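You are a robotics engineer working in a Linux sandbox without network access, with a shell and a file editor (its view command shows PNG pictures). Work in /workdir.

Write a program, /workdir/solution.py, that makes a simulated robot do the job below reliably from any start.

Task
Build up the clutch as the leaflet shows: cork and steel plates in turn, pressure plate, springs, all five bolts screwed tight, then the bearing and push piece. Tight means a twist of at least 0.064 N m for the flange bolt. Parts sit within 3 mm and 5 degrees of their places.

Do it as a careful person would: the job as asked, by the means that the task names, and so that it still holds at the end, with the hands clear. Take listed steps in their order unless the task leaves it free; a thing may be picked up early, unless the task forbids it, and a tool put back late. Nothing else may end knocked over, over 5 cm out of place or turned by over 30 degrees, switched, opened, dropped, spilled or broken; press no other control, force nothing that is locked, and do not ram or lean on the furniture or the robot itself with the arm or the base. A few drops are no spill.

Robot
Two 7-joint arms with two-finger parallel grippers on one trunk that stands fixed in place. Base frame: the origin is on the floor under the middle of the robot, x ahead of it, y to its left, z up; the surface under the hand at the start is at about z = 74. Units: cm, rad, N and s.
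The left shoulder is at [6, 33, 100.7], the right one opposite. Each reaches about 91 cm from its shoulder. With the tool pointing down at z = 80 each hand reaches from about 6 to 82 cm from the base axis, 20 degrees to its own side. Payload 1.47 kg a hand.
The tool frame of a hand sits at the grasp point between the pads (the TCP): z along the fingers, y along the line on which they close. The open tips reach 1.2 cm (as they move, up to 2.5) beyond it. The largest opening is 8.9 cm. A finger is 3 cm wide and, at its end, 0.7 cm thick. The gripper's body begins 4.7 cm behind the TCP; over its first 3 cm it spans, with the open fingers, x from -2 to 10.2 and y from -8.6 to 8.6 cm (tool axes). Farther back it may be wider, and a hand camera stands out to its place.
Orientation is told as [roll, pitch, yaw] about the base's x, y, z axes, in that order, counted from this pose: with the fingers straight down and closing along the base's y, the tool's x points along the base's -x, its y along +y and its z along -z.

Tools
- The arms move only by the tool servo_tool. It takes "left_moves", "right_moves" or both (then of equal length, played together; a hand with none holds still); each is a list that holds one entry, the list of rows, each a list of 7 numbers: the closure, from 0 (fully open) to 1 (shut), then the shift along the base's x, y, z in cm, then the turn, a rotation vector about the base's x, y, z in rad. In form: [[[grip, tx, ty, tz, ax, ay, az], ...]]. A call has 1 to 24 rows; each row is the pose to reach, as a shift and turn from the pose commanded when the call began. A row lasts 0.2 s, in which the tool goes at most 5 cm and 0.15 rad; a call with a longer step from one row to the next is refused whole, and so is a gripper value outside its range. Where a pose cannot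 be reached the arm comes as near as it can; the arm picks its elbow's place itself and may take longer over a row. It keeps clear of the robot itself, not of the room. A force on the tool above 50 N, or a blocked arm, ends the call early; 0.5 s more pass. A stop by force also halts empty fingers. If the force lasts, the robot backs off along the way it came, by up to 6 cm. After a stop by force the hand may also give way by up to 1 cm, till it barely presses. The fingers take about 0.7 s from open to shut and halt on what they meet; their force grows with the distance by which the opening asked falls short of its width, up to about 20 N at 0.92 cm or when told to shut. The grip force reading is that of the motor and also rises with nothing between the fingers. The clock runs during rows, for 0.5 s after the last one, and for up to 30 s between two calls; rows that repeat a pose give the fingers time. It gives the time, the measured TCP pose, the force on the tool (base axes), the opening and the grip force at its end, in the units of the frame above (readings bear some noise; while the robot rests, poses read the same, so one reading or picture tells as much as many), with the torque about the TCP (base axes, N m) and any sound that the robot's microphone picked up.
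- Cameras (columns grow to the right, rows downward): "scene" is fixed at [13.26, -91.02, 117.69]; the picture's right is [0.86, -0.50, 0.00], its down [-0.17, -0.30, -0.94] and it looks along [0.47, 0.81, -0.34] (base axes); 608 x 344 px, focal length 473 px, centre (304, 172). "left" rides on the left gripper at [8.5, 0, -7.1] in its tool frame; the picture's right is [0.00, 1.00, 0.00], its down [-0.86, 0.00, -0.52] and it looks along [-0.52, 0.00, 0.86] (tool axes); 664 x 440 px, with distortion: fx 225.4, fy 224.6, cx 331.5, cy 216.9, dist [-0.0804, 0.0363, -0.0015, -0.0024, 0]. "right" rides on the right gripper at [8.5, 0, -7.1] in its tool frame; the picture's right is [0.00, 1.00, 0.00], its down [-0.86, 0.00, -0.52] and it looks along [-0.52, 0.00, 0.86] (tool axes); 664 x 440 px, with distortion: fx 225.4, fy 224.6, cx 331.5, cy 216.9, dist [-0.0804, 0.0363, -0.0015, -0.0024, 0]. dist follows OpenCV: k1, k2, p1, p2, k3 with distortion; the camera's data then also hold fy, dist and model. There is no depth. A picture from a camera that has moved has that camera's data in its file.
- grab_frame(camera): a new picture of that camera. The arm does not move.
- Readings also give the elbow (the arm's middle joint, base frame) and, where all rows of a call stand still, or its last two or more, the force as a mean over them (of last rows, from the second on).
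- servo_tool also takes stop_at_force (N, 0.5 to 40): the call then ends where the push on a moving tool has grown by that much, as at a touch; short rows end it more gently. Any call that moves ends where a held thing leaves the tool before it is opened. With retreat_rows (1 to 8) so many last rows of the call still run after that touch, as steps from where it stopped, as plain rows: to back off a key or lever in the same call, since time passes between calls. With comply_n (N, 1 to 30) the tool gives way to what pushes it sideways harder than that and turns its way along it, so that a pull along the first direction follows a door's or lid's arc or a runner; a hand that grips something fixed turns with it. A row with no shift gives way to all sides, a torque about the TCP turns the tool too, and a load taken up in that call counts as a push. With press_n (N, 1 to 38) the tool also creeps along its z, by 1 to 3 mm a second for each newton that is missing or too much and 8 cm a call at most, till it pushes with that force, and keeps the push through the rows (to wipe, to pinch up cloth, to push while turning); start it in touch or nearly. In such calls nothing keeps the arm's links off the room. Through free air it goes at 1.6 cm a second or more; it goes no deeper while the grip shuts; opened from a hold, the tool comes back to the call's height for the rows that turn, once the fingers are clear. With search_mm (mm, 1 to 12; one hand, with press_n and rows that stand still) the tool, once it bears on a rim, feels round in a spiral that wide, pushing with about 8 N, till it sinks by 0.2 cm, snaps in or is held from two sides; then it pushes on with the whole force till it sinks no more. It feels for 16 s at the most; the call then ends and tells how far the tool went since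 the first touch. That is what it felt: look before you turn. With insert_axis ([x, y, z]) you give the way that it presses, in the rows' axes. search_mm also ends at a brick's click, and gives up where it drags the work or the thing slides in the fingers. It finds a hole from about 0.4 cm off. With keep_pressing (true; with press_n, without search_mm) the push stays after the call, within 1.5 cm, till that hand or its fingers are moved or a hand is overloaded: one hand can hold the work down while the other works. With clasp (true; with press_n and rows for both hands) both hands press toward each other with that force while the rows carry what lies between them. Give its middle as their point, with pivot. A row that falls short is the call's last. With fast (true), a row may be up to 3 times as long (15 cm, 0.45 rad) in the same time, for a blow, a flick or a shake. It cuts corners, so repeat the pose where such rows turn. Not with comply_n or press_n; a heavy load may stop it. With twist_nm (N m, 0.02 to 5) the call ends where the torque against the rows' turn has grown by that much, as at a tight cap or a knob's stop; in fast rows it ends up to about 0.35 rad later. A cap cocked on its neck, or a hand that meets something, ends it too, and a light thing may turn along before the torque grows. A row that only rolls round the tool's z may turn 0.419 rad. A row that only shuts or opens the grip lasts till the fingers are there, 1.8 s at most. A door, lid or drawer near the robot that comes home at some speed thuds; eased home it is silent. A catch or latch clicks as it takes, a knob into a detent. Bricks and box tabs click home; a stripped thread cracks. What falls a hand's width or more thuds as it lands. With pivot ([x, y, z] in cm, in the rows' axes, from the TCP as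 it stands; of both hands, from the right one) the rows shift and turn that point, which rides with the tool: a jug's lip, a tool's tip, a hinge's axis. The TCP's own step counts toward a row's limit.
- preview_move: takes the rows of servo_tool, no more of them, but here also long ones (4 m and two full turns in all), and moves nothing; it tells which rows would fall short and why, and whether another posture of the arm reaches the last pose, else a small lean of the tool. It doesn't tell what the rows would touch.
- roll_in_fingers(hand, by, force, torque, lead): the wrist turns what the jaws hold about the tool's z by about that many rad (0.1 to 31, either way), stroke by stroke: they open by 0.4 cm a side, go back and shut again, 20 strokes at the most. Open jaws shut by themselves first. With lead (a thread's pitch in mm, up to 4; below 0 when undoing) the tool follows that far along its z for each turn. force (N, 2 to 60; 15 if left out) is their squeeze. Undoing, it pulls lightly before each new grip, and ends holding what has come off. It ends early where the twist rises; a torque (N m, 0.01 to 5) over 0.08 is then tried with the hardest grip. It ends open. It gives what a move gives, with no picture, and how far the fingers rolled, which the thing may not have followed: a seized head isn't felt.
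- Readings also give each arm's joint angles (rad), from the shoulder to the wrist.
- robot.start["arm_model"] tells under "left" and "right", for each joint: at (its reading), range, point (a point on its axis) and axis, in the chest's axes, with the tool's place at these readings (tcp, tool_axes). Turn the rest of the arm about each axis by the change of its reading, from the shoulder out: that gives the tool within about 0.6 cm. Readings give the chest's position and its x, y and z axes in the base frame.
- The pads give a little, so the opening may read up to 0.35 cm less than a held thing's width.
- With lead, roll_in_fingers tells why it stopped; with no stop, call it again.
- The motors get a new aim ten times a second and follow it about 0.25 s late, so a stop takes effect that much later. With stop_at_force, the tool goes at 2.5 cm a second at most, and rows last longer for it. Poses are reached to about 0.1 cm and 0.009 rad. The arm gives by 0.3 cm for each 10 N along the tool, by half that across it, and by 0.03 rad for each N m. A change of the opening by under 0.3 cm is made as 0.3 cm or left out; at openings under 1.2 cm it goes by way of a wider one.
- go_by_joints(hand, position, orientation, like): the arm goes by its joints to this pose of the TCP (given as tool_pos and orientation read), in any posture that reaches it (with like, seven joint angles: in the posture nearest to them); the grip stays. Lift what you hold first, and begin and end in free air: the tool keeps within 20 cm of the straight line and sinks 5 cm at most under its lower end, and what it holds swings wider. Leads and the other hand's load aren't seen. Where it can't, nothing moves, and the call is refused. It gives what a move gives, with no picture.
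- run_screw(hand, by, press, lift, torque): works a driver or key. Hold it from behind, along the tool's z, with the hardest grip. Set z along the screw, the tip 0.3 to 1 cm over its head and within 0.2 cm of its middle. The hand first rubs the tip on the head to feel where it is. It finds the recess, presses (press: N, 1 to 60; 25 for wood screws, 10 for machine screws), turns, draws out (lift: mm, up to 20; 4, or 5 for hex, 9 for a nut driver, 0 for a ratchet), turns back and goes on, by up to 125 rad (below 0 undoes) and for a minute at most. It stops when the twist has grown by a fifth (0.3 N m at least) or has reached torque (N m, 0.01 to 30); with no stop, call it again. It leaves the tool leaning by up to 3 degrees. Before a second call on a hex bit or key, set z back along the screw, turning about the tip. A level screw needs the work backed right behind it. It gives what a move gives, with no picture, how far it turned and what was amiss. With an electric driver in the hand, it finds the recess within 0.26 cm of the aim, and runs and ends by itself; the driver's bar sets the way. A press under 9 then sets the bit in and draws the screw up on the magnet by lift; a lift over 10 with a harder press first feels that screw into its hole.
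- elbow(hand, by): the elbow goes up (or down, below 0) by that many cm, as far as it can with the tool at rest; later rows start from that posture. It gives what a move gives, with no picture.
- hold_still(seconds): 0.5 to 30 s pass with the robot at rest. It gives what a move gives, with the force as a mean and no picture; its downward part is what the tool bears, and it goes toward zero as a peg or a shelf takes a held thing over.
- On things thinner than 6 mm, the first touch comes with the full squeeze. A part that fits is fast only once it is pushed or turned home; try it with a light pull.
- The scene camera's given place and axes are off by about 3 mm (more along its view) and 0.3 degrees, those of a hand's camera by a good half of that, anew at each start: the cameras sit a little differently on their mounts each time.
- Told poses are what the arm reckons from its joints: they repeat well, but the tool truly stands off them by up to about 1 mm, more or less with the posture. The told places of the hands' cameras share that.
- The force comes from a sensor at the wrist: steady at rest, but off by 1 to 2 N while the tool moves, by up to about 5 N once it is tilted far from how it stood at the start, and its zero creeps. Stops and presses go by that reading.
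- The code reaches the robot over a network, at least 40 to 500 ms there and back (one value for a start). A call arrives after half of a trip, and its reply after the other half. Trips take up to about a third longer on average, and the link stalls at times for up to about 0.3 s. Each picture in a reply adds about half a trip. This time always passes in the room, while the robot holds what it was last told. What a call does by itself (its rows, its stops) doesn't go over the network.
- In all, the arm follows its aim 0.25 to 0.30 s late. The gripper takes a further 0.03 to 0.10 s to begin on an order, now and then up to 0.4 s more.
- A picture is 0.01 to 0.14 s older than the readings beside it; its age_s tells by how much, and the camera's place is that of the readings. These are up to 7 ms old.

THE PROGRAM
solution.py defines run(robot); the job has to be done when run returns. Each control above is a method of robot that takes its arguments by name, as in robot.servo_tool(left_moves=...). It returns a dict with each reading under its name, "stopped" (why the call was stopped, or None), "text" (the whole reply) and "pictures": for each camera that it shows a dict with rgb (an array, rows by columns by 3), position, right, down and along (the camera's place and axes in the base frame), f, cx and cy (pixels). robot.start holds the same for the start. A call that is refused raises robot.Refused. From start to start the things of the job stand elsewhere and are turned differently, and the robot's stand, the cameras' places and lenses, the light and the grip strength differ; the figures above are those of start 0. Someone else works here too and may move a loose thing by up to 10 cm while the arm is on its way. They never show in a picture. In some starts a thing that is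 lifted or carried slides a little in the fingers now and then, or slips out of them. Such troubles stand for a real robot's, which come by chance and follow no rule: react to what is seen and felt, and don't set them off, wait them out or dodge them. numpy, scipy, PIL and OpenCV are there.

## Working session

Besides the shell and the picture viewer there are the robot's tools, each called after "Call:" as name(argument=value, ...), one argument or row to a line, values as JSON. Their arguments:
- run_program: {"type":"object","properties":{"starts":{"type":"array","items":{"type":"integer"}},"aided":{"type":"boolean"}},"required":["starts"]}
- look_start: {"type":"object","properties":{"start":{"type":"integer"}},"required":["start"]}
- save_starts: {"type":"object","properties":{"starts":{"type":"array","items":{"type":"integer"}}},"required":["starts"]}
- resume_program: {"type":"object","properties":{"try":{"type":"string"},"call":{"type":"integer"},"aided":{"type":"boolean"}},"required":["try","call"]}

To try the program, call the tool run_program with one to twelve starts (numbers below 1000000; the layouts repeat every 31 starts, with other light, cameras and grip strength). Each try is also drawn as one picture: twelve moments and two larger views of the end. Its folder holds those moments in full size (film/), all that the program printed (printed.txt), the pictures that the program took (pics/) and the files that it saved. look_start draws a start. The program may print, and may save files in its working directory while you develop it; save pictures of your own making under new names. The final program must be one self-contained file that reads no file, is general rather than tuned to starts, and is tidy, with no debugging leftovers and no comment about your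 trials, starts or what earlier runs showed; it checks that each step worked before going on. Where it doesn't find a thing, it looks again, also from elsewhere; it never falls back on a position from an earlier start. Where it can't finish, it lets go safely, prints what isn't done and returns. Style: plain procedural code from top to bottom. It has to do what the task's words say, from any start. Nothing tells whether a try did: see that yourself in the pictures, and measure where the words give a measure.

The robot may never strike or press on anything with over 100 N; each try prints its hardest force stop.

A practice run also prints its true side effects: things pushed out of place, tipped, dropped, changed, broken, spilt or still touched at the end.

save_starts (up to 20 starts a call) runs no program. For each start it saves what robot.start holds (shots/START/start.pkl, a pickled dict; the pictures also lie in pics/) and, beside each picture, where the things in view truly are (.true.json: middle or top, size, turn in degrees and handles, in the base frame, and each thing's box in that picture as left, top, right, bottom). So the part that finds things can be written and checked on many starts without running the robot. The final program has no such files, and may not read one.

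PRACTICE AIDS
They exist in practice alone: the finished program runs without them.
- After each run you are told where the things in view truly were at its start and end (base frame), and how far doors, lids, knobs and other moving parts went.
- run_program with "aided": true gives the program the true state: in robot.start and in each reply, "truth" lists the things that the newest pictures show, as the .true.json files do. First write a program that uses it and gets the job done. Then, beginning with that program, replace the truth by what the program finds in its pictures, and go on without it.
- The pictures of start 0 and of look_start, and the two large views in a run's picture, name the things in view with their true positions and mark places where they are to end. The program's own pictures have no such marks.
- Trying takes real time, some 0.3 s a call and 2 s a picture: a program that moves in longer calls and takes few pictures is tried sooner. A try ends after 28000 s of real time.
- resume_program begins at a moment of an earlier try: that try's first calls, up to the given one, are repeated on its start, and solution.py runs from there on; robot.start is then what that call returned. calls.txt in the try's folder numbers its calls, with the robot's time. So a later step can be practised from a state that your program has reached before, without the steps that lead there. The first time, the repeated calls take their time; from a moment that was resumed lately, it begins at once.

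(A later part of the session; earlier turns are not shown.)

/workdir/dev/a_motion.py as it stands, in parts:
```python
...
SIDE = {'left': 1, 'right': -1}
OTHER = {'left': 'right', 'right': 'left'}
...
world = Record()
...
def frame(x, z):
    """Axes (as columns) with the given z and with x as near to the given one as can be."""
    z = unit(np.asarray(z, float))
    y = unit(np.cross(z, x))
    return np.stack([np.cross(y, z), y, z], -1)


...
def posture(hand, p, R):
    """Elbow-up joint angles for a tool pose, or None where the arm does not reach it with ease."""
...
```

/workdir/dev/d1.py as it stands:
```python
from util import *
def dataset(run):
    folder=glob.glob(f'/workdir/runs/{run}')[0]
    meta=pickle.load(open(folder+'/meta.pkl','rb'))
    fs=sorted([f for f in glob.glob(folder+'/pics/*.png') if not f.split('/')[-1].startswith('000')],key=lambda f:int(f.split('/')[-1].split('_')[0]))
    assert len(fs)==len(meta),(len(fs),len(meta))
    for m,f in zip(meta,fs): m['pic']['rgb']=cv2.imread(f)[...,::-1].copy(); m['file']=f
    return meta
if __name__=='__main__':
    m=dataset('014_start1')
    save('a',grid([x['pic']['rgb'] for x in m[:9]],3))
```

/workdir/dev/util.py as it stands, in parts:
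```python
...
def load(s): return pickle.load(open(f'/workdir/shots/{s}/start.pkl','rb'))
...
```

```bash
cd /workdir; cat dev/c_find.py
```

```text
# ---------------------------------------------------------------- the things and their shapes

BENCH = 74.
BASE_TOP, WOOD_TOP, RACK_FLOOR = 74.8, 75.4, 74.5
WALL_TOP, POST_TOP, BOSS_TOP = 80.7, 82.57, 82.3
POST_CIRCLE = 2.85

# Coaxial cylinders (radius, from, to) about a thing's middle; its axis points up once it is fitted.
SHAPES = {'cork': [(6.45, -.15, .15)], 'steel': [(5.9, -.1, .1)], 'plate': [(5.8, -1.6, .2), (1.6, .2, 1.6)],
          'spring': [(.78, -1.6, 1.6)], 'bolt': [(.66, .1, 1.1), (.9, -.1, .1), (.28, -1.1, -.1)],
          'bearing': [(1.3, -.5, .5)], 'push piece': [(.8, 0, 1.2), (.48, -1.2, 0)],
          'basket': [(7.35, 1, 3.8), (6.55, 3.8, 6.75)], 'post': [(.5, -2, .08)], 'base screw': [(.7, 0, .6)]}
RINGS = ('cork', 'steel')
SMALL = ('spring', 'bearing', 'bolt', 'push piece')
HEADED = ('bolt', 'push piece')
LYING_TILT = {'spring': PI / 2, 'bearing': PI / 2, 'bolt': 1.885, 'push piece': PI / 2}
REPEATS = {'cork': 8, 'steel': 12, 'plate': 5}
BORE = {'cork': 4.7, 'steel': 4.35}


def thing(kind, centre, axis=UP, yaw=0.):
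    return Record(kind=kind, centre=np.array(centre, float), axis=unit(np.array(axis, float)), yaw=yaw, fit=1., tries=0)


def attitude(part):
    """A thing's axes: x toward a tab, tooth or hole, z along its axis."""
    return turn_onto(UP, part.axis) @ turn_z(part.yaw)


def circle(radius, count, z=0.):
    return polar(np.arange(count) * 2 * PI / count, radius) + UP * z


def hulls(part, grow=0.):
    """Convex pieces that make up a thing, each as points."""
    if part.kind in RINGS:
        outer, low, high = SHAPES[part.kind][0]
        rims = np.stack([circle(r, 24, z) for r in (BORE[part.kind] - grow, outer + grow) for z in (low, high)], 1)
        pieces = np.concatenate([rims, np.roll(rims, 1, 0)], 1)
    else:
        pieces = np.array([np.r_[circle(r + grow, 20, low - grow), circle(r + grow, 20, high + grow)]
                           for r, low, high in SHAPES[part.kind]])
    return pieces @ attitude(part).T + part.centre


def painted(view, parts, grow=0.):
    mask = np.zeros(view.free.shape, np.uint8)
    for part in parts:
        for piece in hulls(part, grow):
            paint_hull(view, mask, piece)
    return mask


def fixtures():
    """The basket with all that is fitted to it."""
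    basket = world.basket
    screws = circle(9.9, 4, BASE_TOP - BENCH) @ turn_z(basket.yaw + PI / 4).T + basket.centre
    return [basket] + [thing('base screw', p) for p in screws] + [thing('post', p) for p in posts()] + world.fitted


def posts(centre=None):
    basket = world.basket
    return circle(POST_CIRCLE, 5) @ turn_z(basket.yaw).T + level(basket.centre if centre is None else centre) + UP * POST_TOP


# ---------------------------------------------------------------- maps of the bench from several pictures

CELL = .25


def map_points(z):
    return np.dstack([*np.mgrid[24:100:CELL, -76:72:CELL], np.full((int(76 / CELL), int(148 / CELL)), z)])


def cell_of(points):
    index = np.round((points[..., :2] - [24, -76]) / CELL).astype(int)
    return index[..., 0].clip(0, int(76 / CELL) - 1), index[..., 1].clip(0, int(148 / CELL) - 1)


def bench_map(views, images, masks, points):
    """The mean of one image per view over points, near views counting most, and the number of views behind it."""
    total, weight, count = 0, 1e-9, 0
    for view, image, mask in zip(views, images, masks):
        pixels = project(view, points)
        distance = norm(points - view.origin)
        seen = (sample(mask, pixels) > .5) & (distance < 1.75 * (view.origin[2] - BENCH))
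        total, weight, count = total + seen * sample(image, pixels) / 255 / distance ** 2, weight + seen / distance ** 2, count + seen
    return (total / weight).astype(np.float32), count


def band_mean(image, inner, outer):
    reach = int(outer / CELL) + 1
    radius = np.hypot(*np.mgrid[-reach:reach + 1, -reach:reach + 1]) * CELL
    kernel = ((radius >= inner) & (radius <= outer)).astype(np.float32)
    return cv2.filter2D(image, -1, kernel / kernel.sum())


def peaks(score, points, least, apart, most):
    score, found = score.copy(), []
    while len(found) < most and score.max() > least:
        best = np.unravel_index(score.argmax(), score.shape)
        found.append((float(score[best]), points[best]))
        score[norm(level(points - points[best])) < apart] = 0
    return found


def find_basket(views):
    """The basket by its square red base, or None."""
    points = map_points(BASE_TOP)
    red, mat = (bench_map(views, [v.share[name] for v in views], [v.free for v in views], points)[0] for name in ('red', 'mat'))
    offsets = np.dstack(np.mgrid[-11:11.1:CELL, -11:11.1:CELL])
    best = (0, None)
    for yaw in np.arange(-PI / 4, PI / 4, PI / 36):
        square = abs(offsets @ turn_z(yaw)[:2, :2]).max(2)
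        inside, around = (square < 8.5) & (norm(offsets) > 7.5), (square > 8.5) & (square < 10)
        score = cv2.filter2D(red - mat, -1, inside / inside.sum()) - cv2.filter2D(red, -1, around / around.sum())
        for value, p in peaks(score, points, .15, 10, 1):
            best = max(best, (value, thing('basket', level(p) + UP * BENCH, yaw=yaw)), key=lambda b: b[0])
    return best[1]


def bore_contrast(view, places):
    """How much each place looks like a post's top: a light rim round a dark bore."""
    light = np.log(view.rgb.mean(2, dtype=np.float32) + 15)
    rim, bore = (sample(light, project(view, places[..., None, :] + circle(r, 10))) for r in (.38, .19))
    seen = sample(view.free, project(view, places[..., None, :] + circle(.5, 4))).min(-1)
    return np.tanh(rim - bore).mean(-1) * seen


def sight_posts(view, reach, which=range(5)):
    """Where one picture shows the tops of the posts: their numbers and places."""
    places = posts()[list(which)]
    for half, together in ((reach, True), (.1, False)):
        steps = np.linspace(-half, half, 2 * int(max(half / .06, 8)) + 1)
        shifts = np.stack([*np.meshgrid(steps, steps), np.zeros((len(steps),) * 2)], -1).reshape(-1, 3)
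        score = bore_contrast(view, places[:, None] + shifts)
        places = places + shifts[score.sum(0).argmax() if together else score.argmax(1)]
    clear = score.max(1) > .15
    return np.array(which)[clear], places[clear]


def calibrate(hand, views):
    """Finds the basket exactly, and with it how this hand's camera sits on its mount."""
    start, yaw = world.basket.centre.copy(), world.basket.yaw
    sightings = [(view, *sight_posts(view, 1.2)) for view in views]
    sightings = [(view, numbers, project(view, places)) for view, numbers, places in sightings if len(numbers) > 3]
    if len(sightings) < 2:
        return False

    def misfit(x):
        world.basket.centre, world.basket.yaw = start + [*x[6:8], 0], yaw + x[8]
        errors = [x[:3] / [.12, .12, .25], x[3:6] / .003]
        for view, numbers, pixels in sightings:
            aim(view, x[:6])
            errors.append((project(view, posts()[numbers]) - pixels).ravel() / .3)
        return np.concatenate(errors)

    result = least_squares(misfit, np.zeros(9), loss='soft_l1', x_scale=[1, 1, 1, .03, .03, .03, 1, 1, .1])
    good = np.median(abs(misfit(result.x))) < 1.5
    log('calibrate', hand, result.x[:3], result.x[3:6] * 57.3, world.basket.centre, world.basket.yaw * 57.3, np.median(abs(misfit(result.x))), len(sightings))  #D
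    if good:
        world.correction[hand] = result.x[:6]
    else:
        world.basket.centre, world.basket.yaw = start, yaw
    return good


# ---------------------------------------------------------------- rings and pressure plate, by their edges

def outline(kind):
    """Points on a flat thing's edges, their outward directions, and their heights where they face the camera."""
    count = REPEATS[kind]
    if kind == 'plate':
        rim, hole = circle(1, 60), circle(1, 14)
        holes = (circle(POST_CIRCLE, count, .2)[:, None] + .85 * hole).reshape(-1, 3)
        points = np.r_[5.8 * rim + .2 * UP, 1.6 * rim[::3] + 1.6 * UP, holes]
        return points, np.r_[rim, rim[::3], -np.tile(hole, (count, 1))], np.r_[np.full(80, np.nan), holes[:, 2]]
    root, end, half = (5.9, 6.45, .6) if kind == 'cork' else (4.7, 4.35, .4)
    rim = circle(1, 96)
    plain = abs(wrap(heading(rim), 2 * PI / count)) * root > half + .15
    outer, inner = rim[plain | (root < 5)], rim[plain | (root > 5)]
    tab = np.array([[end, -.4 * half, 0], [end, .4 * half, 0]]
                   + [[root + f * (end - root), sign * half, 0] for sign in (-1, 1) for f in (.4, .55, .7)])
    outward = np.array([[np.sign(end - root), 0, 0]] * 2 + [[0, sign, 0] for sign in (-1, 1) for _ in range(3)])
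    turns = [turn_z(2 * PI * k / count).T for k in range(count)]
    points = np.vstack([5.9 * outer, 4.7 * inner, *(tab @ R for R in turns)])
    _, low, high = SHAPES[kind][0]
    return points + high * UP, np.vstack([outer, -inner, *(outward @ R for R in turns)]), np.full(len(points), low)


def trace_edges(view, mask, kind, centre, R, reach):
    """The picture's edges near those of a flat thing: model points, pixels, directions across, and weights."""
    points, outward, facing_height = outline(kind)
    facing = (unit(view.origin - points @ R.T - centre) * (outward @ R.T)).sum(1) > 0
    points[facing, 2] = facing_height[facing]
    points, outward = points[np.isfinite(points[:, 2])], outward[np.isfinite(points[:, 2])]
    pixels = project(view, points @ R.T + centre)
    along = unit(project(view, (points + .02 * np.cross(UP, outward)) @ R.T + centre) - pixels)
    across = along[:, ::-1] * [1, -1]
    steps = np.arange(-reach - 2, reach + 2.01, .25)
    line = pixels[:, None] + steps[:, None] * across[:, None]
    profile = sum(sample(view.rgb, line + k * along[:, None]) for k in (-.8, 0, .8)) / 3
    slope = 4 * norm(gaussian_filter1d(profile, 2.4, axis=1, order=1))
    crest = (slope >= np.roll(slope, 1, 1)) & (slope > np.roll(slope, -1, 1)) & (abs(steps) <= reach)
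    score = crest * np.sqrt(slope) * np.exp(-.5 * (steps / reach) ** 2)
    best = score.argmax(1).clip(1, len(steps) - 2)
    before, at, after = (slope[np.arange(len(best)), best + k] for k in (-1, 0, 1))
    offset = steps[best] + .25 * np.clip(.5 * (before - after) / np.minimum(before - 2 * at + after, -1e-6), -1, 1)
    seen = sample(mask, line).min(1) > .5
    weight = np.minimum(at / 6, 1) * (score.max(1) > 0)
    return points[seen], (pixels + offset[:, None] * across)[seen], across[seen], weight[seen]


def guess_yaw(views, masks, part):
    """The turn of a flat thing, from the beat of its tabs, teeth or holes."""
    radius = {'cork': 6.2, 'steel': 4.5, 'plate': POST_CIRCLE}[part.kind]
    ring, beat = circle(radius, 240, .15), 0
    for view, mask in zip(views, masks):
        pixels = project(view, ring @ attitude(part).T + part.centre)
        seen = sample(mask, pixels) > .5
        values = -sample(view.rgb, pixels).mean(1) if part.kind == 'plate' else sample(view.share['grey'], pixels)
        if seen.any():
            beat += ((values - values[seen].mean()) * np.exp(1j * REPEATS[part.kind] * heading(ring)))[seen].sum()
    return part.yaw + np.angle(beat) / REPEATS[part.kind]


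def set_attitude(part, R):
    part.axis, part.yaw = R[:, 2], 0.
    part.yaw = heading(attitude(part).T @ R[:, 0])


def fit_flat(views, part, others=(), reaches=(5, 3, 2, 1.5), keep_yaw=False):
    """Moves a ring or the plate onto the edges that the pictures show; its fit is the share of them found."""
    masks = [view.free * (1 - painted(view, others, .15)) for view in views]
    for number, reach in enumerate(reaches):
        if number < 2 and not keep_yaw:
            part.yaw = guess_yaw(views, masks, part)
        centre, R = part.centre, attitude(part)
        edges = [(view, *trace_edges(view, mask, part.kind, centre, R, reach)) for view, mask in zip(views, masks)]
        weight = np.concatenate([edge[4] for edge in edges])
        if len(weight) < 40:
            part.fit = 0.
            return part

        def distances(x):
            return np.concatenate([((project(view, points @ (turn(x[3:]) @ R).T + centre + x[:3]) - pixels) * across).sum(1)
                                   for view, points, pixels, across, _ in edges])

        x = least_squares(lambda x: np.r_[weight * distances(x), x[:3], 8 * x[3:]], np.zeros(6), loss='cauchy',
                          f_scale=reach / 4, x_scale=[1, 1, 1, .2, .2, .2], max_nfev=12).x
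        part.centre = centre + x[:3]
        set_attitude(part, turn(x[3:]) @ R)
        part.fit = float(np.mean((abs(distances(x)) < .8) & (weight > .3)))
    return part


def views_of(views, point, most):
    """The nearest of the views that show a place."""
    shown = [view for view in views if sample(view.free, project(view, point + circle(1.5, 8))).mean() > .6]
    return sorted(shown, key=lambda view: norm(view.origin - point))[:most]


def find_flat(views):
    """The loose rings and the pressure plate."""
    points = map_points(WOOD_TOP + .1)
    masks = [view.free * (1 - painted(view, fixtures())) for view in views]
    mat, grey, wood = (bench_map(views, [v.share[name] for v in views], masks, points)[0] for name in ('mat', 'grey', 'wood'))
    grey_band, grey_inside, grey_outside = (band_mean(grey, *band) for band in ((4.9, 5.7), (2, 4.1), (6.4, 7.2)))
    scores = {'steel': grey_band - grey_inside - grey_outside,
              'plate': np.minimum(grey_band, grey_inside) - 2 * grey_outside,
              'cork': band_mean(wood, 4.9, 5.7) + np.minimum(grey_band, .3) - 1.5 * band_mean(mat, 4.9, 5.7)
              - 1 + np.minimum(band_mean(mat, 3.7, 4.4) + band_mean(mat, 6.5, 7.2), .8)}
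    found = []
    for value, kind, centre in sorted(((value, kind, centre) for kind, score in scores.items()
                                       for value, centre in peaks(score, points, .3, 4, 6)), key=lambda c: -c[0]):
        if all(norm(centre - other.centre) > 4 for other in found) and norm(level(centre - world.basket.centre)) > 8:
            part = fit_flat(views_of(views, centre, 3), thing(kind, centre), fixtures())
            if part.fit + value > 1.05 and part.fit > .45:
                found.append(part)
    return found


# ---------------------------------------------------------------- heights over the bench

def find_rack(views, ring, flat):
    """The middle and the direction of the rack where a ring lies or lay, or None."""
    masks = [view.free * (1 - painted(view, flat + fixtures(), .3)) for view in views]
    offsets = np.dstack([*np.mgrid[-6:6.01:.15, -6:6.01:.15], np.zeros((81, 81))])
    wood, count = bench_map(views, [v.share['wood'] for v in views], masks, level(ring.centre) + UP * (WOOD_TOP - .3) + offsets)
    seen = (count > 0) & (norm(offsets) < 7.2)
    if not .3 * seen.sum() < wood[seen].sum() < .8 * seen.sum():
        return None
    angles, shifts = np.arange(0, PI, PI / 120), np.arange(-1.5, 1.51, .1)
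    sideways = offsets[seen] @ polar(angles + PI / 2).T
    score = np.array([(wood[seen] - .5) @ (abs(sideways - shift) < 3.25) for shift in shifts])
    shift, angle = np.unravel_index(score.argmax(), score.shape)
    return Record(centre=level(ring.centre) + polar(angles[angle] + PI / 2, shifts[shift]), yaw=angles[angle])


def raise_to(heights, part, grow=0.):
    for piece in hulls(part, grow):
        low, high = cell_of(piece.min(0) - CELL), cell_of(piece.max(0) + CELL)
        patch = heights[low[0]:high[0] + 1, low[1]:high[1] + 1]
        mask = np.zeros(patch.shape, np.uint8)
        cells = (piece[:, 1::-1] - [-76, 24]) / CELL - low[::-1]
        cv2.fillConvexPoly(mask, cv2.convexHull(np.round(cells * 8).astype(np.int32)), 1, shift=3)
        np.maximum(patch, mask * np.float32(piece[:, 2].max() - grow), out=patch)


def heights(parts):
    """The ground's heights with these things on it."""
    result = world.ground.copy()
    for part in parts:
        raise_to(result, part)
    return result


def disc(radius):
    return cv2.getStructuringElement(cv2.MORPH_ELLIPSE, (2 * int(radius) + 1,) * 2)


def opened(mask, size):
    return cv2.morphologyEx(mask.astype(np.uint8), cv2.MORPH_OPEN, disc(size / CELL / 2)) > 0


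def closed(mask, size):
    return ~opened(~mask, size)


def map_ground(views, flat):
    """The heights of all that stays on the bench: wood, racks, the basket's base, and tall things like the leaflet."""
    points = map_points(BENCH)
    masks = [view.free * (1 - painted(view, flat + fixtures(), .2)) for view in views]
    wood = bench_map(views, [v.share['wood'] for v in views], masks, map_points(WOOD_TOP - .2))[0] > .5
    mat = np.max([bench_map([view], [view.share['mat']], [view.free], points)[0] for view in views], 0) > .6
    ground = np.where(opened(wood, .5) | opened(closed(wood, 3), 9), WOOD_TOP, BENCH).astype(np.float32)
    for rack in world.racks:
        along, across = np.moveaxis(abs((points - rack.centre) @ turn_z(rack.yaw))[..., :2], -1, 0)
        ground[(along < 7.5) & (across < 3.25)] = WOOD_TOP
        ground[(along < 8.5) & (across < 2.3) & (ground > BENCH)] = RACK_FLOOR
    ground[abs((points - world.basket.centre) @ turn_z(world.basket.yaw)).max(2) < 8.55] = BASE_TOP
    known = ground.copy()
    for part in flat:
        raise_to(known, part, 1.)
    strange = closed(opened(~mat & (known == BENCH), 3), 14) & ~mat & (np.cumsum(opened(mat, 3), 0) > 0)
    depth = np.cumsum(strange, 0)
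    depth -= np.maximum.accumulate(depth * ~strange, 0)
    world.ground = np.where(strange, BENCH + np.minimum(1 + 2.4 * CELL * depth, 24), ground).astype(np.float32)
    world.free_mat = mat & (ground == BENCH)
    world.bench = cv2.erode((closed(opened(mat, 1) | (known > BENCH), 6) & ~strange).astype(np.uint8), disc(1 / CELL)) > 0


# ---------------------------------------------------------------- small parts, by their silhouettes

def evidence(view, kind, others):
    """How much of each pixel has the colour of a kind of part, and the pixels that can tell."""
    alike = [part for part in others if kind != 'spring' or part.kind in ('spring', 'basket', 'post')]
    mask = view.free * (1 - painted(view, alike, .12))
    if kind == 'spring':
        return cv2.morphologyEx(view.share['blue'], cv2.MORPH_CLOSE, disc(3)), mask
    base = np.zeros_like(mask)
    paint_hull(view, base, corners((-8.8, 8.8, -8.8, 8.8, 0, BASE_TOP - BENCH)) @ turn_z(world.basket.yaw).T + world.basket.centre)
    mat, wood, red = (cv2.dilate(view.share[name], disc(2)) for name in ('mat', 'wood', 'red'))
    seams = np.maximum(np.minimum(mat, np.maximum(wood, red * base)), np.minimum(wood, red * base))
    seal = view.share['red'] * (1 - base)
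    metal = cv2.morphologyEx(cv2.subtract(cv2.add(view.share['grey'], seal), seams), cv2.MORPH_OPEN, disc(1))
    if kind == 'bearing':
        metal = np.maximum(metal, cv2.morphologyEx(metal * mask, cv2.MORPH_CLOSE, disc(4)) * base)
        mask = np.maximum(mask, cv2.dilate(opened(seal > 200, .5).astype(np.uint8), disc(2)) * view.free)
    return metal, mask


def rays_round(views, part, others):
    """For each view its origin, rays through the space round a part, and what they see; and the rays' spacing."""
    reach = .9 + max(np.hypot(r, max(-low, high)) for r, low, high in SHAPES[part.kind])
    grid = np.dstack(np.mgrid[-1:1:35j, -1:1:35j]).reshape(-1, 2) * reach
    grid, bundles = grid[norm(grid) <= reach], []
    for view in views:
        points = part.centre + grid @ frame(view.axes[:, 0], part.centre - view.origin)[:, :2].T
        image, mask = evidence(view, part.kind, others)
        pixels = project(view, points)
        seen = sample(mask, pixels) > .5
        bundles.append((view.origin, unit(points - view.origin)[seen].astype(np.float32), sample(image, pixels)[seen] / 255))
    return bundles, reach / 17


def outside(shape, centres, axes, origin, rays):
    """How far each ray passes outside of a shape's silhouette, for many poses at once."""
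    offset, axes = (centres - origin).astype(np.float32), axes.astype(np.float32)
    cos, depth = axes @ rays.T, offset @ rays.T
    sin = np.sqrt(np.maximum(1 - cos * cos, 1e-4))
    along = (cos * depth - (offset * axes).sum(1)[:, None]) / sin
    across = np.maximum((offset * offset).sum(1)[:, None] - depth * depth - along * along, 1e-6)
    squash, distance = np.maximum(cos * cos, .01), np.inf
    for radius, low, high in shape:
        beyond = abs(along - sin * (low + high) / 2) - sin * (high - low) / 2
        ends = np.maximum(beyond, 0) ** 2 / squash
        size = np.sqrt(ends + across)
        edge = (size - radius) * size / np.sqrt(ends / squash + across)
        distance = np.minimum(distance, np.maximum(edge, beyond - radius * np.sqrt(squash)))
    return distance


def lowest(shape, centres, axes):
    sin = norm(axes[..., :2])
    return centres[..., 2] + np.min([end * axes[..., 2] - r * sin for r, low, high in shape for end in (low, high)], 0)


def match_silhouettes(bundles, spacing, shape, centre, axes, prior):
    """Gauss-Newton steps from several axes at once. Returns the best one's cost, centre, axis and overlap."""
    seen = np.concatenate([bundle[2] for bundle in bundles])

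    def distances(centres, axes):
        return np.hstack([outside(shape, centres, axes, origin, rays) for origin, rays, _ in bundles])

    def misfit(sizes, axes, softness):
        cover = .5 - .5 * np.tanh((distances(sizes[:, :3], axes) - sizes[:, 3:]) / (2 * softness))
        return np.hstack([(cover - seen) * spacing * 8, prior(sizes[:, :3], axes), 8 * sizes[:, 3:]])

    sizes, nudge = np.tile([*centre, 0], (len(axes), 1)), np.vstack([np.zeros(6), .02 * np.eye(6)])
    for softness, keep in zip((.2, .2, .15, .12, .1, .08, .06, .06, .06, .06), (16, 12, 8, 5, 4, 3, 2, 2, 1, 1)):
        across = np.array([frame([.6, .7, .4], axis)[:, :2].T for axis in axes])
        errors = misfit((sizes[:, None] + nudge[:, :4]).reshape(-1, 4),
                        unit(axes[:, None] + nudge[:, 4:] @ across).reshape(-1, 3), softness).reshape(len(axes), 7, -1)
        slopes, costs = (errors[:, 1:] - errors[:, :1]) / .02, (errors[:, 0] ** 2).sum(1)
        steps = np.linalg.solve(slopes @ slopes.transpose(0, 2, 1) + 2 * np.eye(6), -slopes @ errors[:, 0, :, None])[..., 0]
        steps, best = steps.clip(-.4, .4), np.argsort(costs)[:keep]
        sizes, axes = (sizes + steps[:, :4])[best], unit(axes + (steps[:, None, 4:] @ across)[:, 0])[best]
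    distance = distances(sizes[:, :3], axes)[0] - sizes[0, 3].clip(-.12, .12)
    overlap = seen[distance < 0].sum() / (np.maximum(distance < 0, seen)[distance < 1.].sum() + .3 / spacing ** 2)
    return costs.min(), sizes[0, :3], axes[0], float(overlap)


def fit_small(views, part, others):
    """Moves a loose small part onto its silhouettes, preferring the attitudes in which it would rest."""
    bundles, spacing = rays_round(views, part, others)
    shape, start = SHAPES[part.kind], part.centre
    around = heights(others)[cell_of(start + np.array([circle(r, 16) for r in (0, .4, .8, 1.2, 1.6, 2.)]))]
    floor, may_lean = around[:4].min(), np.ptp(around) > .15
    standing, lying = UP[None], polar(np.arange(8) * PI / 4)
    tilts = [(None, np.vstack([part.axis, unit(lying), unit(lying[::2] + UP), unit(lying[::2] - UP)])), (0., standing)]
    tilts += [(LYING_TILT[part.kind], lying)] + [(PI, -standing)] * (part.kind in HEADED)
    results = []
    for tilt, axes in tilts:
        socketed = tilt == 0 and part.kind in HEADED and np.median(around[:3]) > WOOD_TOP - .1
        shown = shape[:-1] if socketed else shape

        def prior(centres, axes):
            lean = 0 * axes if tilt is None else axes - unit(level(axes)) * np.sin(tilt) - UP * np.cos(tilt)
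            sunk = np.minimum(lowest(shown, centres, axes) - floor + .05, 0)
            return np.hstack([.7 * (centres - start), 30 * lean, 12 * sunk[:, None]])

        cost, *found = match_silhouettes(bundles, spacing, shown, start, axes, prior)
        results.append((cost if tilt is not None else cost * 1.3 + 2 if may_lean else cost * 2 + 5, *found))
    world.results = results  #D
    _, part.centre, part.axis, part.fit = min(results, key=lambda result: result[0])
    afloat = lowest(shape, part.centre, part.axis) - min(around.max(), WOOD_TOP + .4 if floor < WOOD_TOP + 1 else 99)
    part.fit -= .3 * max(afloat - .4, 0)
    if part.kind not in HEADED and part.axis[2] < 0:
        part.axis = -part.axis
    if part.axis[2] > .997:
        resting = np.array([np.median(around[:2]), around[:3].max()]) - [[shape[-1][1]], [shape[-2 % len(shape)][1]]]
        miss = min((resting - part.centre[2]).ravel(), key=abs)
        part.centre, part.axis = part.centre + UP * miss * (abs(miss) < .5), UP
    return part


def blobs(views, kind, others, points, most):
    """Places where the views agree on a small patch of a kind's colour."""
    images, masks = zip(*(evidence(view, kind, others) for view in views))
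    score, where = np.zeros(points.shape[:2], np.float32), points.copy()
    for height in (.7, 1.4, 2.1, 2.8):
        share, count = bench_map(views, images, masks, points + UP * height)
        layer = (band_mean(share, 0, .6) - .7 * band_mean(share, 2, 2.8)) * np.minimum(.6 + .2 * count, 1) + .001 * height
        where[layer > score] = (points + UP * height)[layer > score]
        score = np.maximum(score, layer)
    return peaks(score * world.bench[cell_of(points)], where, .4, 1.6, most)


def tint(views, part, name, radius):
    """The share of a material round a part's middle, as most views show it."""
    spots = [part.centre + .45 * part.axis + circle(radius, 12) @ frame(view.axes[:, 0], part.centre - view.origin).T for view in views]
    return float(np.median([sample(view.share[name], project(view, p)).mean() / 255 for view, p in zip(views, spots)]))


def identify(views, centre, kinds, others):
    """The small part of one of these kinds that best explains a patch."""
    parts = [fit_small(views, thing(kind, centre), others) for kind in kinds]
    for part in parts:
        part.dark = tint(views, part, 'dark', .3)
        part.fit += {'bolt': -.25 * max(part.dark - .5, 0), 'push piece': -.25 * max(.7 - part.dark, 0), 'spring': 0,
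                     'bearing': .1 * min(tint(views, part, 'red', .85), .5) - .05}[part.kind]
    world.tried = parts  #D
    return max(parts, key=lambda part: part.fit)


def find_small(views, others, points):
    """The loose small parts over some points of the bench."""
    found = []
    for kinds in (('spring',), ('bolt', 'push piece', 'bearing')):
        for value, centre in blobs(views, kinds[0], others + found, points, 14):
            near = views_of(views, centre, 4)
            if near and all(norm(centre - other.centre) > 1.2 for other in found):
                part = identify(near, centre, kinds, others + found)
                if part.fit > .5 and all(norm(part.centre - other.centre) > 1.1 for other in found):
                    found.append(part)
    return found
```

```bash
cd /workdir; sed -n 135,190p runs/016_start5/log.txt | cut -c1-200; cat dev/e5.py; cat dev/dv.py; ls runs
```

```text
350   measured spring [62.41, 7.75, 85.58] tilt 0 yaw -40 fit 1.00 pic 61 TRUTH [-0.11, 0.05, 0.02] yaw 135 tilt 1
350   posts [0, 3, 4] [-0.04, -0.09, 0.0] [-0.03, -0.05, 0.0]
350  seat left [62.33, 7.69, 84.93] entry 87.47 lean 0.00 q7 0.2
357   feel [0.0, 0.0] depth 2.5 short 0.0 [0.2, -0.3, 0.0]
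359  done spring [62.45, 7.76, 80.9] tilt 0 yaw 0 fit 1.00 pic 62 TRUTH [-0.05, -0.06, 0.0] yaw 142 tilt 0
359 == STEP 10 spring
359 TRY spring [52.14, 33.28, 76.1] 0
366  seen spring [52.09, 33.28, 76.1] tilt 0 yaw 0 fit 0.89 pic 64 TRUTH [0.01, 0.02, 0.0] yaw 130 tilt 0
369  hover spring [52.1, 33.29, 76.1] tilt 0 yaw 0 fit 0.91 pic 65 TRUTH [-0.0, 0.01, 0.0] yaw 130 tilt 0
369  grip left fit seat lean 0.00 cost 0.0 open 2.8 [52.1, 33.29, 79.33]
375  shut short 0.0 gap 1.52 of 1.5 [0.04, 0.0, 0.0] [-0.2, -0.2, 0.4]
380   expected spring [59.23, 6.61, 85.55] tilt 0 yaw -19 fit 1.00 pic 66 TRUTH [-0.03, -0.01, -0.05] yaw 111 tilt 1
380   measured spring [59.23, 6.61, 85.55] tilt 0 yaw -19 fit 1.00 pic 66 TRUTH [-0.03, -0.01, -0.05] yaw 111 tilt 1
380   posts [3, 4] [-0.05, -0.04, 0.0] [-0.03, -0.05, 0.0]
380  seat left [59.23, 6.69, 84.93] entry 87.44 lean 0.00 q7 -2.5
390   feel [0.0, 0.0] depth 2.54 short 0.0 [0.1, -0.2, 0.2]
392  done spring [59.26, 6.73, 80.9] tilt 0 yaw 0 fit 1.00 pic 67 TRUTH [-0.06, -0.13, 0.0] yaw 119 tilt 0
392 == STEP 11 spring
392 TRY spring [50.31, -2.89, 74.69] 0
396    contorted right [0.89, -1.18, -0.88, 2.51, -0.8, 1.62, -1.13] [-0.39, -0.63, 0.0, 2.59, -0.0, 1.18, -1.93]
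403  seen spring [50.27, -2.86, 74.78] tilt 89 yaw 0 fit 0.89 pic 69 TRUTH [-0.07, -0.14, -0.08] yaw -83 tilt 90
408  hover spring [50.27, -2.86, 74.76] tilt 88 yaw 0 fit 0.88 pic 70 TRUTH [-0.07, -0.14, -0.06] yaw -83 tilt 90
408  grip right pass pass lean 0.00 cost 0.5 open 2.8 [48.87, -3.0, 76.87]
413  shut short 0.0 gap 1.44 of 1.5 [-0.02, 0.02, 0.01] [0.1, 0.1, 0.8]
419   expected spring [40.99, -0.04, 89.99] tilt 44 yaw 83 fit 1.00 pic 71 TRUTH [0.01, 0.04, 0.11] yaw 16 tilt 134
419   measured spring [41.01, 0.01, 90.01] tilt 37 yaw 83 fit 0.91 pic 71 TRUTH [-0.01, -0.01, 0.09] yaw 16 tilt 134
419 SETBACK a place is out of reach
430  set down spring [41.91, 0.01, 74.78] [1.0, -0.01, -0.0]
430 TRY spring [41.91, 0.01, 74.78] 0
436  seen spring [42.06, 0.15, 74.72] tilt 89 yaw 0 fit 0.89 pic 73 TRUTH [-0.06, -0.15, -0.02] yaw -91 tilt 90
439  hover spring [42.07, 0.15, 74.73] tilt 89 yaw 0 fit 0.89 pic 74 TRUTH [-0.07, -0.15, -0.03] yaw -91 tilt 90
439  grip right pass pass lean 0.00 cost 0.0 open 2.8 [43.47, 0.15, 76.84]
444  shut short 0.0 gap 1.48 of 1.5 [0.03, -0.06, -0.03] [0.4, -0.2, 0.1]
451   expected spring [41.01, 0.04, 89.97] tilt 44 yaw -90 fit 1.00 pic 75 TRUTH [-0.01, -0.04, 0.13] yaw 165 tilt 46
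451   measured spring [41.11, 0.11, 90.02] tilt 40 yaw -90 fit 0.91 pic 75 TRUTH [-0.11, -0.11, 0.08] yaw 165 tilt 46
451 SETBACK a place is out of reach
462  set down spring [42.05, 0.04, 74.79] [1.0, 0.0, -0.01]
462 TRY spring [42.05, 0.04, 74.79] 0
468  seen spring [42.22, 0.15, 74.8] tilt 89 yaw 0 fit 0.90 pic 77 TRUTH [-0.12, -0.15, -0.1] yaw 90 tilt 90
468    contorted right [-0.14, 0.49, 0.92, 2.09, -0.53, 0.82, -2.24] [0.73, 0.3, 0.0, 2.11, 0.01, 0.73, -2.62]
471  hover spring [42.23, 0.15, 74.79] tilt 88 yaw 0 fit 0.88 pic 78 TRUTH [-0.13, -0.15, -0.09] yaw 90 tilt 90
471  grip right pass pass lean 0.00 cost 0.0 open 2.8 [43.63, 0.15, 76.89]
476  shut short 0.0 gap 1.44 of 1.5 [0.03, -0.0, -0.02] [0.6, 0.2, 0.6]
481   expected spring [41.0, -0.06, 89.99] tilt 44 yaw -90 fit 1.00 pic 79 TRUTH [-0.0, 0.16, 0.11] yaw 15 tilt 134
481   measured spring [41.08, 0.1, 90.11] tilt 38 yaw -90 fit 0.89 pic 79 TRUTH [-0.08, -0.0, -0.01] yaw 15 tilt 134
481 SETBACK a place is out of reach
490    stopped: stopped in row 9 (right hand): the force on the tool changed by as much as was asked; the commanded 
492  set down spring [41.99, 0.05, 74.78] [1.0, 0.01, -0.0]
492 TRY spring [41.99, 0.05, 74.78] 0
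499  seen spring [42.2, 0.14, 74.73] tilt 89 yaw 0 fit 0.88 pic 81 TRUTH [-0.1, -0.14, -0.03] yaw -90 tilt 90
502  hover spring [42.18, 0.12, 74.74] tilt 89 yaw 0 fit 0.88 pic 82 TRUTH [-0.08, -0.12, -0.04] yaw -90 tilt 90
502  grip right pass pass lean 0.00 cost 0.0 open 2.8 [40.78, 0.11, 76.85]
507  shut short 0.0 gap 1.44 of 1.5 [-0.04, 0.01, -0.07] [0.8, 0.0, 0.1]
513   expected spring [41.03, 0.01, 89.95] tilt 44 yaw 89 fit 1.00 pic 83 TRUTH [-0.03, -0.11, -0.05] yaw 17 tilt 135
513   measured spring [41.09, -0.04, 89.87] tilt 38 yaw 89 fit 0.89 pic 83 TRUTH [-0.09, -0.06, 0.03] yaw 17 tilt 135
513 SETBACK a place is out of reach
C=np.array([56.5,0,0])
def tr(n):
    log('   ',[(t['centre'],t['yaw'],t['tilt']) for t in S['truth'] if n in t['name'] and t['centre'][2]>78])
def frame(x,z):
    z=np.array(z,float)/np.linalg.norm(z); x=np.array(x,float); x=x-z*(x@z); x/=np.linalg.norm(x); return np.stack([x,np.cross(z,x),z],1)
def handover(kind,c,d,edge,tipz,side,reach,gapB,bx):
    # c centre, d unit axis pointing from free end to held end
    A,B='left','right'
    dh=np.array([d[0],d[1],0]); dh/=np.linalg.norm(dh)
    R=frame(side*dh,-UP); p=np.array([*(c+dh*(edge+1.5))[:2],tipz+2.53])
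    go(A,p+UP*3,R,2.6,safe=88); shot(A,'over'); move(A,p,R,step=1); fine(A,p,R); shot(A,'at'); move(A,gap=0); st(A,'shut')
    p1,R1=pose(A); rel=R1.T@(c-p1); dl=R1.T@d
    move(A,p+UP*14,R); shot(A,'held'); tr(kind)
    ang=np.arccos(dl[2])/2
    w=np.array([0,-np.sin(ang),-np.cos(ang)]); u=np.array([0,np.sin(ang),-np.cos(ang)])
    RA=frame(side*u,w); H=np.array([42,0,92.])
    RB=frame([bx,0,0],u)
    travel(A,H-RA@rel,RA); fine(A,H-RA@rel,RA); st(A,'A')
    travel(B,H-u*(2.5+8),RB); move(B,gap=gapB); st(B,'B')
    pA,RA=pose(A); H=pA+RA@rel; log('H',H,RA@dl,u)
    r=move(B,H-u*(2.5+3),RB,step=2); extra(r); shot(B,'3'); tr(kind)
    pB=H+u*(reach-2.53)
    r=move(B,pB-u*1.2,RB,step=1); extra(r); shot(B,'1'); shot(A,'1')
    r=move(B,pB,RB,step=.3,stop_at_force=4); extra(r); st(B,'in'); shot(B,'in'); tr(kind)
    r=move(B,gap=0); st(B,'shut'); st(A,'A'); shot(B,'both'); tr(kind)
    r=move(A,gap=2.4); extra(r); st(B,'B'); r=move(A,pose(A)[0]-w*8); shot(B,'got'); tr(kind)
    travel(A,[42,30,97],rz(1.2)@R0)
    travel(B,[42,-10,92],R0); shot(B,'up'); tr(kind); st(B,'B')
def run(robot):
    init(robot)
    travel('right',[42,-30,97],rz(-1.2)@R0)
    a=np.radians(167); t=np.radians(18)
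    handover('bolt',np.array([45.2,-5,74.9]),-pol(a,np.cos(t))+UP*np.sin(t),.45,74.65,-1,-.3,2.6,-1)
    h='right'; P=C+pol(np.radians(216),2.9); p2=P+UP*87.3; R=R0
    go(h,p2,R); fine(h,p2,R); st(h,'hover'); shot(h,'hover'); tr('bolt')
    move(h,p2-UP*2,R,step=.1,stop_at_force=3); st(h,'down'); shot(h,'down'); tr('bolt')
    move(h,gap=2.2); shot(h,'free'); tr('bolt'); move(h,p2+UP*5)
    travel('right',[42,-30,97],rz(-1.2)@R0)
    a=np.radians(-158)
    look('left',[45.1,16,74.7],16,name='spring')
from d1 import *
import time
for f in ('a_motion','b_views','c_find','d_plan'):
    try: exec(open(f'/workdir/dev/{f}.py').read())
    except FileNotFoundError: pass
np.set_printoptions(precision=2,suppress=True,linewidth=200)
def log(*a): print(*[np.round(x,2) if isinstance(x,(float,np.ndarray)) else x for x in a])
def setup(s,names=None):
    run=glob.glob(f'/workdir/runs/01[45]_start{s}')[0]
    st=load(s); world.start=st; world.arms=st['arm_model']; world.chest=np.array(st['chest position']); world.readings=dict(st)
    world.correction={h:np.zeros(6) for h in SIDE}; world.mat_colour={h:[-.32,-.12,80] for h in SIDE}
    V=[]
    for m in dataset(run.split('/')[-1]):
        if names and not any(m['name'].startswith(n) for n in names): continue
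        v=make_view(m['hand'],m['pic'],m['pose'],m['gap']); v.name=m['name']; V.append(v)
    return V,pickle.load(open(run+'/truth.pkl','rb'))['truth']
def colours(v):
    c={'mat':(0,70,0),'grey':(255,255,255),'blue':(0,80,255),'wood':(170,120,20),'red':(255,0,0)}
    return (sum(v.share[k][...,None]/255.*np.array(c[k]) for k in c)*(.4+.6*v.free[...,None])).astype(np.uint8)
def crop(v,img,c,half=2.6,size=160):
    uv=project(v,np.array(c,float)); r=half*225/norm(np.array(c)-v.origin)*1.15
    M=np.array([[size/2/r,0,size/2-uv[0]*size/2/r],[0,size/2/r,size/2-uv[1]*size/2/r]])
    return cv2.warpAffine(img,M,(size,size),flags=cv2.INTER_CUBIC)
NAMES={'cork friction plate':'cork','steel clutch plate':'steel','pressure plate':'plate','clutch spring':'spring','flange bolt':'bolt','release bearing':'bearing','push piece':'push piece'}
STARTS=(5,9,10,12,13,15,18,19,20,22,27,30)
def prepared(s,names=('survey','cal')):
    world.fitted=[]
    global log
    V,T=setup(s,names); _l=log; log=lambda *a:None
    world.basket=find_basket([v for v in V if v.name=='survey'])
    for h in SIDE: calibrate(h,[v for v in V if v.name=='cal' and v.hand==h])
    for v in V: aim(v,world.correction[v.hand])
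    log=_l
    for t in T: t['kind']=NAMES.get(t['name'])
    return V,T
def quiet():
    global log
    log=lambda *a:None
002_start1
004_start0
005_start0
006_start0
006_start31
006_start62
006_start93
007_start0
008_start0
009_start0
010_start0
011_start0
012_start0
013_start0
014_start1
014_start2
015_start10
015_start12
015_start13
015_start15
015_start18
015_start19
015_start20
015_start22
015_start27
015_start30
015_start5
015_start9
016_start5
```

```bash
cd /workdir/dev; cat > t16.py <<'E'
from dv import *
st=load(5); world.arms=st['arm_model']; world.chest=np.array(st['chest position']); world.readings=dict(st)
for h in SIDE: print(h,np.array(world.arms[h]['range']).T)
def raw(hand,p,R):
    a=world.arms[hand]['range']; world.arms[hand]['range']=[[-9,9]]*7
    q=posture(hand,p,R); world.arms[hand]['range']=a; return q
for meet in ([41,0,90],[46,0,90],[50,0,92],[38,0,90]):
  for th in (90,108):
    half=np.radians(th)/2
    for taker in SIDE:
        giver=OTHER[taker]
        giving, taking = (np.array([0, -SIDE[hand] * np.sin(half), -np.cos(half)]) for hand in (giver, taker))
        R=frame(-taking,giving)
        print(meet,th,'giver',giver,raw(giver,np.array(meet)-R@[-1.5,0,2],R), posture(giver,np.array(meet)-R@[-1.5,0,2],R) is not None)
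        for sx in (-1,1):
            Q=frame([sx,0,0],taking); p=np.array(meet)-taking*8
            print('     taker',taker,sx,raw(taker,p,Q),posture(taker,p,Q) is not None)
E
python t16.py
```

```text
left [[-3.05 -2.02 -3.05 -0.05 -3.05 -1.66 -3.05]
 [ 3.05  2.06  3.05  3.16  3.05  3.11  3.05]]
right [[-3.05 -2.02 -3.05 -0.05 -3.05 -1.66 -3.05]
 [ 3.05  2.06  3.05  3.16  3.05  3.11  3.05]]
[41, 0, 90] 90 giver right [ 0.55 -0.08 -0.    2.43  1.18  0.71 -1.93] True
     taker left -1 [ 0.4  -0.22 -0.    2.48  1.05  0.85  2.82] False
     taker left 1 [ 0.4  -0.22 -0.    2.48  1.05  0.85 -0.32] True
[41, 0, 90] 90 giver left [ 0.55 -0.08 -0.    2.43  1.18  0.71 -1.93] True
     taker right -1 [ 0.4  -0.22 -0.    2.48  1.05  0.85  2.82] False
     taker right 1 [ 0.4  -0.22 -0.    2.48  1.05  0.85 -0.32] True
[41, 0, 90] 108 giver right [ 0.48 -0.06 -0.    2.46  1.4   0.82 -2.17] True
     taker left -1 [ 0.31 -0.19 -0.    2.52  1.25  0.95  2.58] True
     taker left 1 [ 0.31 -0.19 -0.    2.52  1.25  0.95 -0.56] True
[41, 0, 90] 108 giver left [ 0.48 -0.06 -0.    2.46  1.4   0.82 -2.17] True
     taker right -1 [ 0.31 -0.19 -0.    2.52  1.25  0.95  2.58] True
     taker right 1 [ 0.31 -0.19 -0.    2.52  1.25  0.95 -0.56] True
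[46, 0, 90] 90 giver right [ 0.48  0.05  0.    2.27  1.14  0.76 -1.94] True
     taker left -1 [ 0.34 -0.07 -0.    2.31  1.03  0.89  2.8 ] False
     taker left 1 [ 0.34 -0.07 -0.    2.31  1.03  0.89 -0.34] True
[46, 0, 90] 90 giver left [ 0.48  0.05  0.    2.27  1.14  0.76 -1.94] True
     taker right -1 [ 0.34 -0.07 -0.    2.31  1.03  0.89  2.8 ] False
     taker right 1 [ 0.34 -0.07 -0.    2.31  1.03  0.89 -0.34] True
[46, 0, 90] 108 giver right [ 0.41  0.07  0.    2.3   1.34  0.87 -2.15] True
     taker left -1 [ 0.26 -0.03 -0.    2.35  1.22  0.99  2.58] True
     taker left 1 [ 0.26 -0.03 -0.    2.35  1.22  0.99 -0.56] True
[46, 0, 90] 108 giver left [ 0.41  0.07  0.    2.3   1.34  0.87 -2.15] True
     taker right -1 [ 0.26 -0.03 -0.    2.35  1.22  0.98  2.58] True
     taker right 1 [ 0.26 -0.03 -0.    2.35  1.22  0.98 -0.56] True
[50, 0, 92] 90 giver right [ 0.43  0.13  0.    2.13  1.06  0.83 -1.87] True
     taker left -1 [0.3  0.02 0.   2.16 0.97 0.96 2.85] False
     taker left 1 [ 0.3   0.02  0.    2.16  0.97  0.96 -0.29] True
[50, 0, 92] 90 giver left [ 0.43  0.13  0.    2.13  1.06  0.83 -1.87] True
     taker right -1 [0.3  0.02 0.   2.16 0.97 0.96 2.85] False
     taker right 1 [ 0.3   0.02  0.    2.16  0.97  0.96 -0.29] True
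[50, 0, 92] 108 giver right [ 0.37  0.14  0.    2.16  1.26  0.91 -2.07] True
     taker left -1 [0.23 0.05 0.   2.2  1.16 1.03 2.65] True
     taker left 1 [ 0.23  0.05  0.    2.2   1.16  1.03 -0.49] True
[50, 0, 92] 108 giver left [ 0.37  0.14  0.    2.16  1.26  0.91 -2.07] True
     taker right -1 [0.23 0.05 0.   2.2  1.16 1.03 2.65] True
     taker right 1 [ 0.23  0.05  0.    2.2   1.16  1.03 -0.49] True
[38, 0, 90] 90 giver right [ 0.6  -0.16 -0.    2.52  1.21  0.67 -1.92] True
     taker left -1 [ 0.44 -0.32 -0.    2.57  1.05  0.83  2.85] False
     taker left 1 [ 0.44 -0.32 -0.    2.57  1.05  0.83 -0.29] True
[38, 0, 90] 90 giver left [ 0.6  -0.16 -0.    2.52  1.21  0.67 -1.92] True
     taker right -1 [ 0.44 -0.32 -0.    2.57  1.05  0.83  2.85] False
     taker right 1 [ 0.44 -0.32 -0.    2.57  1.05  0.83 -0.29] True
[38, 0, 90] 108 giver right [ 0.53 -0.15 -0.    2.55  1.43  0.79 -2.17] True
     taker left -1 [ 0.34 -0.29 -0.    2.61  1.26  0.93  2.6 ] True
     taker left 1 [ 0.34 -0.29 -0.    2.61  1.26  0.93 -0.54] True
[38, 0, 90] 108 giver left [ 0.53 -0.15 -0.    2.55  1.43  0.79 -2.17] True
     taker right -1 [ 0.34 -0.29 -0.    2.61  1.26  0.93  2.6 ] True
     taker right 1 [ 0.34 -0.29 -0.    2.61  1.26  0.93 -0.54] True
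```

```bash
cd /workdir; ls runs/016_start5 | head; grep -n -E "^ *(2[5-9][0-9])\b" runs/016_start5/calls.txt | cut -c1-130 | head -60; cat dev/d1.py dev/util.py
```

```text
calls.txt
film
film.png
log.txt
meta.pkl
pics
printed.txt
solution.py
250:250 376.3 s servo_tool
251:251 377.5 s servo_tool
252:252 380.1 s servo_tool
253:253 380.3 s grab_frame
254:254 381.3 s servo_tool
255:255 382.2 s servo_tool
256:256 383.1 s servo_tool
257:257 383.9 s servo_tool
258:258 384.8 s servo_tool
259:259 389.5 s servo_tool
260:260 390.8 s servo_tool
261:261 392.1 s servo_tool
262:262 392.2 s grab_frame
263:263 395.6 s servo_tool
264:264 399.0 s go_by_joints
265:265 399.1 s grab_frame
266:266 402.9 s servo_tool
267:267 403.0 s grab_frame
268:268 408.3 s servo_tool
269:269 408.4 s grab_frame
270:270 409.8 s servo_tool
271:271 411.6 s servo_tool
272:272 412.7 s servo_tool
273:273 414.6 s servo_tool
274:274 418.7 s servo_tool
275:275 418.8 s grab_frame
276:276 420.0 s servo_tool
277:277 424.5 s servo_tool
278:278 427.0 s servo_tool
279:279 428.3 s servo_tool
280:280 429.6 s servo_tool
281:281 432.1 s servo_tool
282:282 432.3 s grab_frame
283:283 436.1 s servo_tool
284:284 436.2 s grab_frame
285:285 439.3 s servo_tool
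286:286 439.4 s grab_frame
287:287 440.9 s servo_tool
288:288 442.7 s servo_tool
289:289 444.0 s servo_tool
290:290 445.9 s servo_tool
291:291 450.1 s servo_tool
292:292 451.1 s servo_tool
293:293 451.2 s grab_frame
294:294 452.4 s servo_tool
295:295 456.9 s servo_tool
296:296 459.4 s servo_tool
297:297 460.7 s servo_tool
298:298 461.9 s servo_tool
299:299 464.3 s servo_tool
from util import *
def dataset(run):
    folder=glob.glob(f'/workdir/runs/{run}')[0]
    meta=pickle.load(open(folder+'/meta.pkl','rb'))
    fs=sorted([f for f in glob.glob(folder+'/pics/*.png') if not f.split('/')[-1].startswith('000')],key=lambda f:int(f.split('/')[-1].split('_')[0]))
    assert len(fs)==len(meta),(len(fs),len(meta))
    for m,f in zip(meta,fs): m['pic']['rgb']=cv2.imread(f)[...,::-1].copy(); m['file']=f
    return meta
if __name__=='__main__':
    m=dataset('014_start1')
    save('a',grid([x['pic']['rgb'] for x in m[:9]],3))
import pickle, json, glob, numpy as np, cv2
def load(s): return pickle.load(open(f'/workdir/shots/{s}/start.pkl','rb'))
def truth(s):
    out=[]
    for c in ('scene','right','left'):
        for t in json.load(open(f'/workdir/shots/{s}/pics/000_{c}.true.json'))['things']:
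            if not any(o['name']==t['name'] and o['centre']==t['centre'] for o in out): out.append(t)
    return out
def save(n,rgb): cv2.imwrite('/workdir/view/'+n+'.png',np.ascontiguousarray(rgb[...,::-1]))
def pk(run,pat): return [pickle.load(open(f,'rb')) for f in sorted(glob.glob(f'/workdir/runs/{run}*/**/{pat}',recursive=True))]
def up(im,k): return cv2.resize(im,None,fx=k,fy=k,interpolation=cv2.INTER_CUBIC)
def grid(ims,n):
    h=max(i.shape[0] for i in ims); w=max(i.shape[1] for i in ims)
    ims=[np.pad(i,((0,h-i.shape[0]),(0,w-i.shape[1]),(0,0))) for i in ims]
    ims=ims+[ims[0]*0]*(-len(ims)%n)
    return np.vstack([np.hstack(ims[i:i+n]) for i in range(0,len(ims),n)])
def proj(pic,P):
    d=np.asarray(P,float)-pic['position']
    z=d@pic['along']; z=np.where(z<0.1,0.1,z); x=d@pic['right']/z; y=d@pic['down']/z
    if 'dist' in pic:
        k1,k2,p1,p2,k3=pic['dist']; r=x*x+y*y; g=1+k1*r+k2*r*r+k3*r**3
        x,y=x*g+2*p1*x*y+p2*(r+2*x*x), y*g+p1*(r+2*y*y)+2*p2*x*y
    return np.stack([pic['f']*x+pic['cx'],pic.get('fy',pic['f'])*y+pic['cy']],-1)
def ortho(pic,c,z,half,res=0.025,img=None):
    g=np.arange(-half,half+1e-6,res); X,Y=np.meshgrid(g,g,indexing='ij')
    uv=proj(pic,np.stack([c[0]+X,c[1]+Y,X*0+z],-1)).astype(np.float32)
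    return cv2.remap(pic['rgb'] if img is None else img,uv[...,0],uv[...,1],cv2.INTER_CUBIC)
def ticks(im,half,res=0.025):
    im=im.copy()
    for k in range(-int(half),int(half)+1):
        for j in range(-int(half),int(half)+1):
            cv2.drawMarker(im,(int(round((k+half)/res)),int(round((j+half)/res))),(255,255,0) if k or j else (255,0,0),cv2.MARKER_CROSS,5)
    return im
def ray(pic,uv):
    K=np.array([[pic['f'],0,pic['cx']],[0,pic.get('fy',pic['f']),pic['cy']],[0,0,1]])
    n=cv2.undistortPointsIter(np.array(uv,float).reshape(-1,1,2),K,np.array(pic.get('dist',np.zeros(5)),float),None,None,(3,30,1e-8)).reshape(-1,2)
    d=n[:,:1]*pic['right']+n[:,1:]*pic['down']+pic['along']
    return d/np.linalg.norm(d,axis=1,keepdims=True)
def tri(obs):
    A=np.zeros((3,3));b=np.zeros(3)
    for pic,uv in obs:
        d=ray(pic,uv)[0]; M=np.eye(3)-np.outer(d,d); A+=M; b+=M@pic['position']
    p=np.linalg.solve(A,b)
    return p,[np.round(proj(pic,p)-uv,1) for pic,uv in obs]
```

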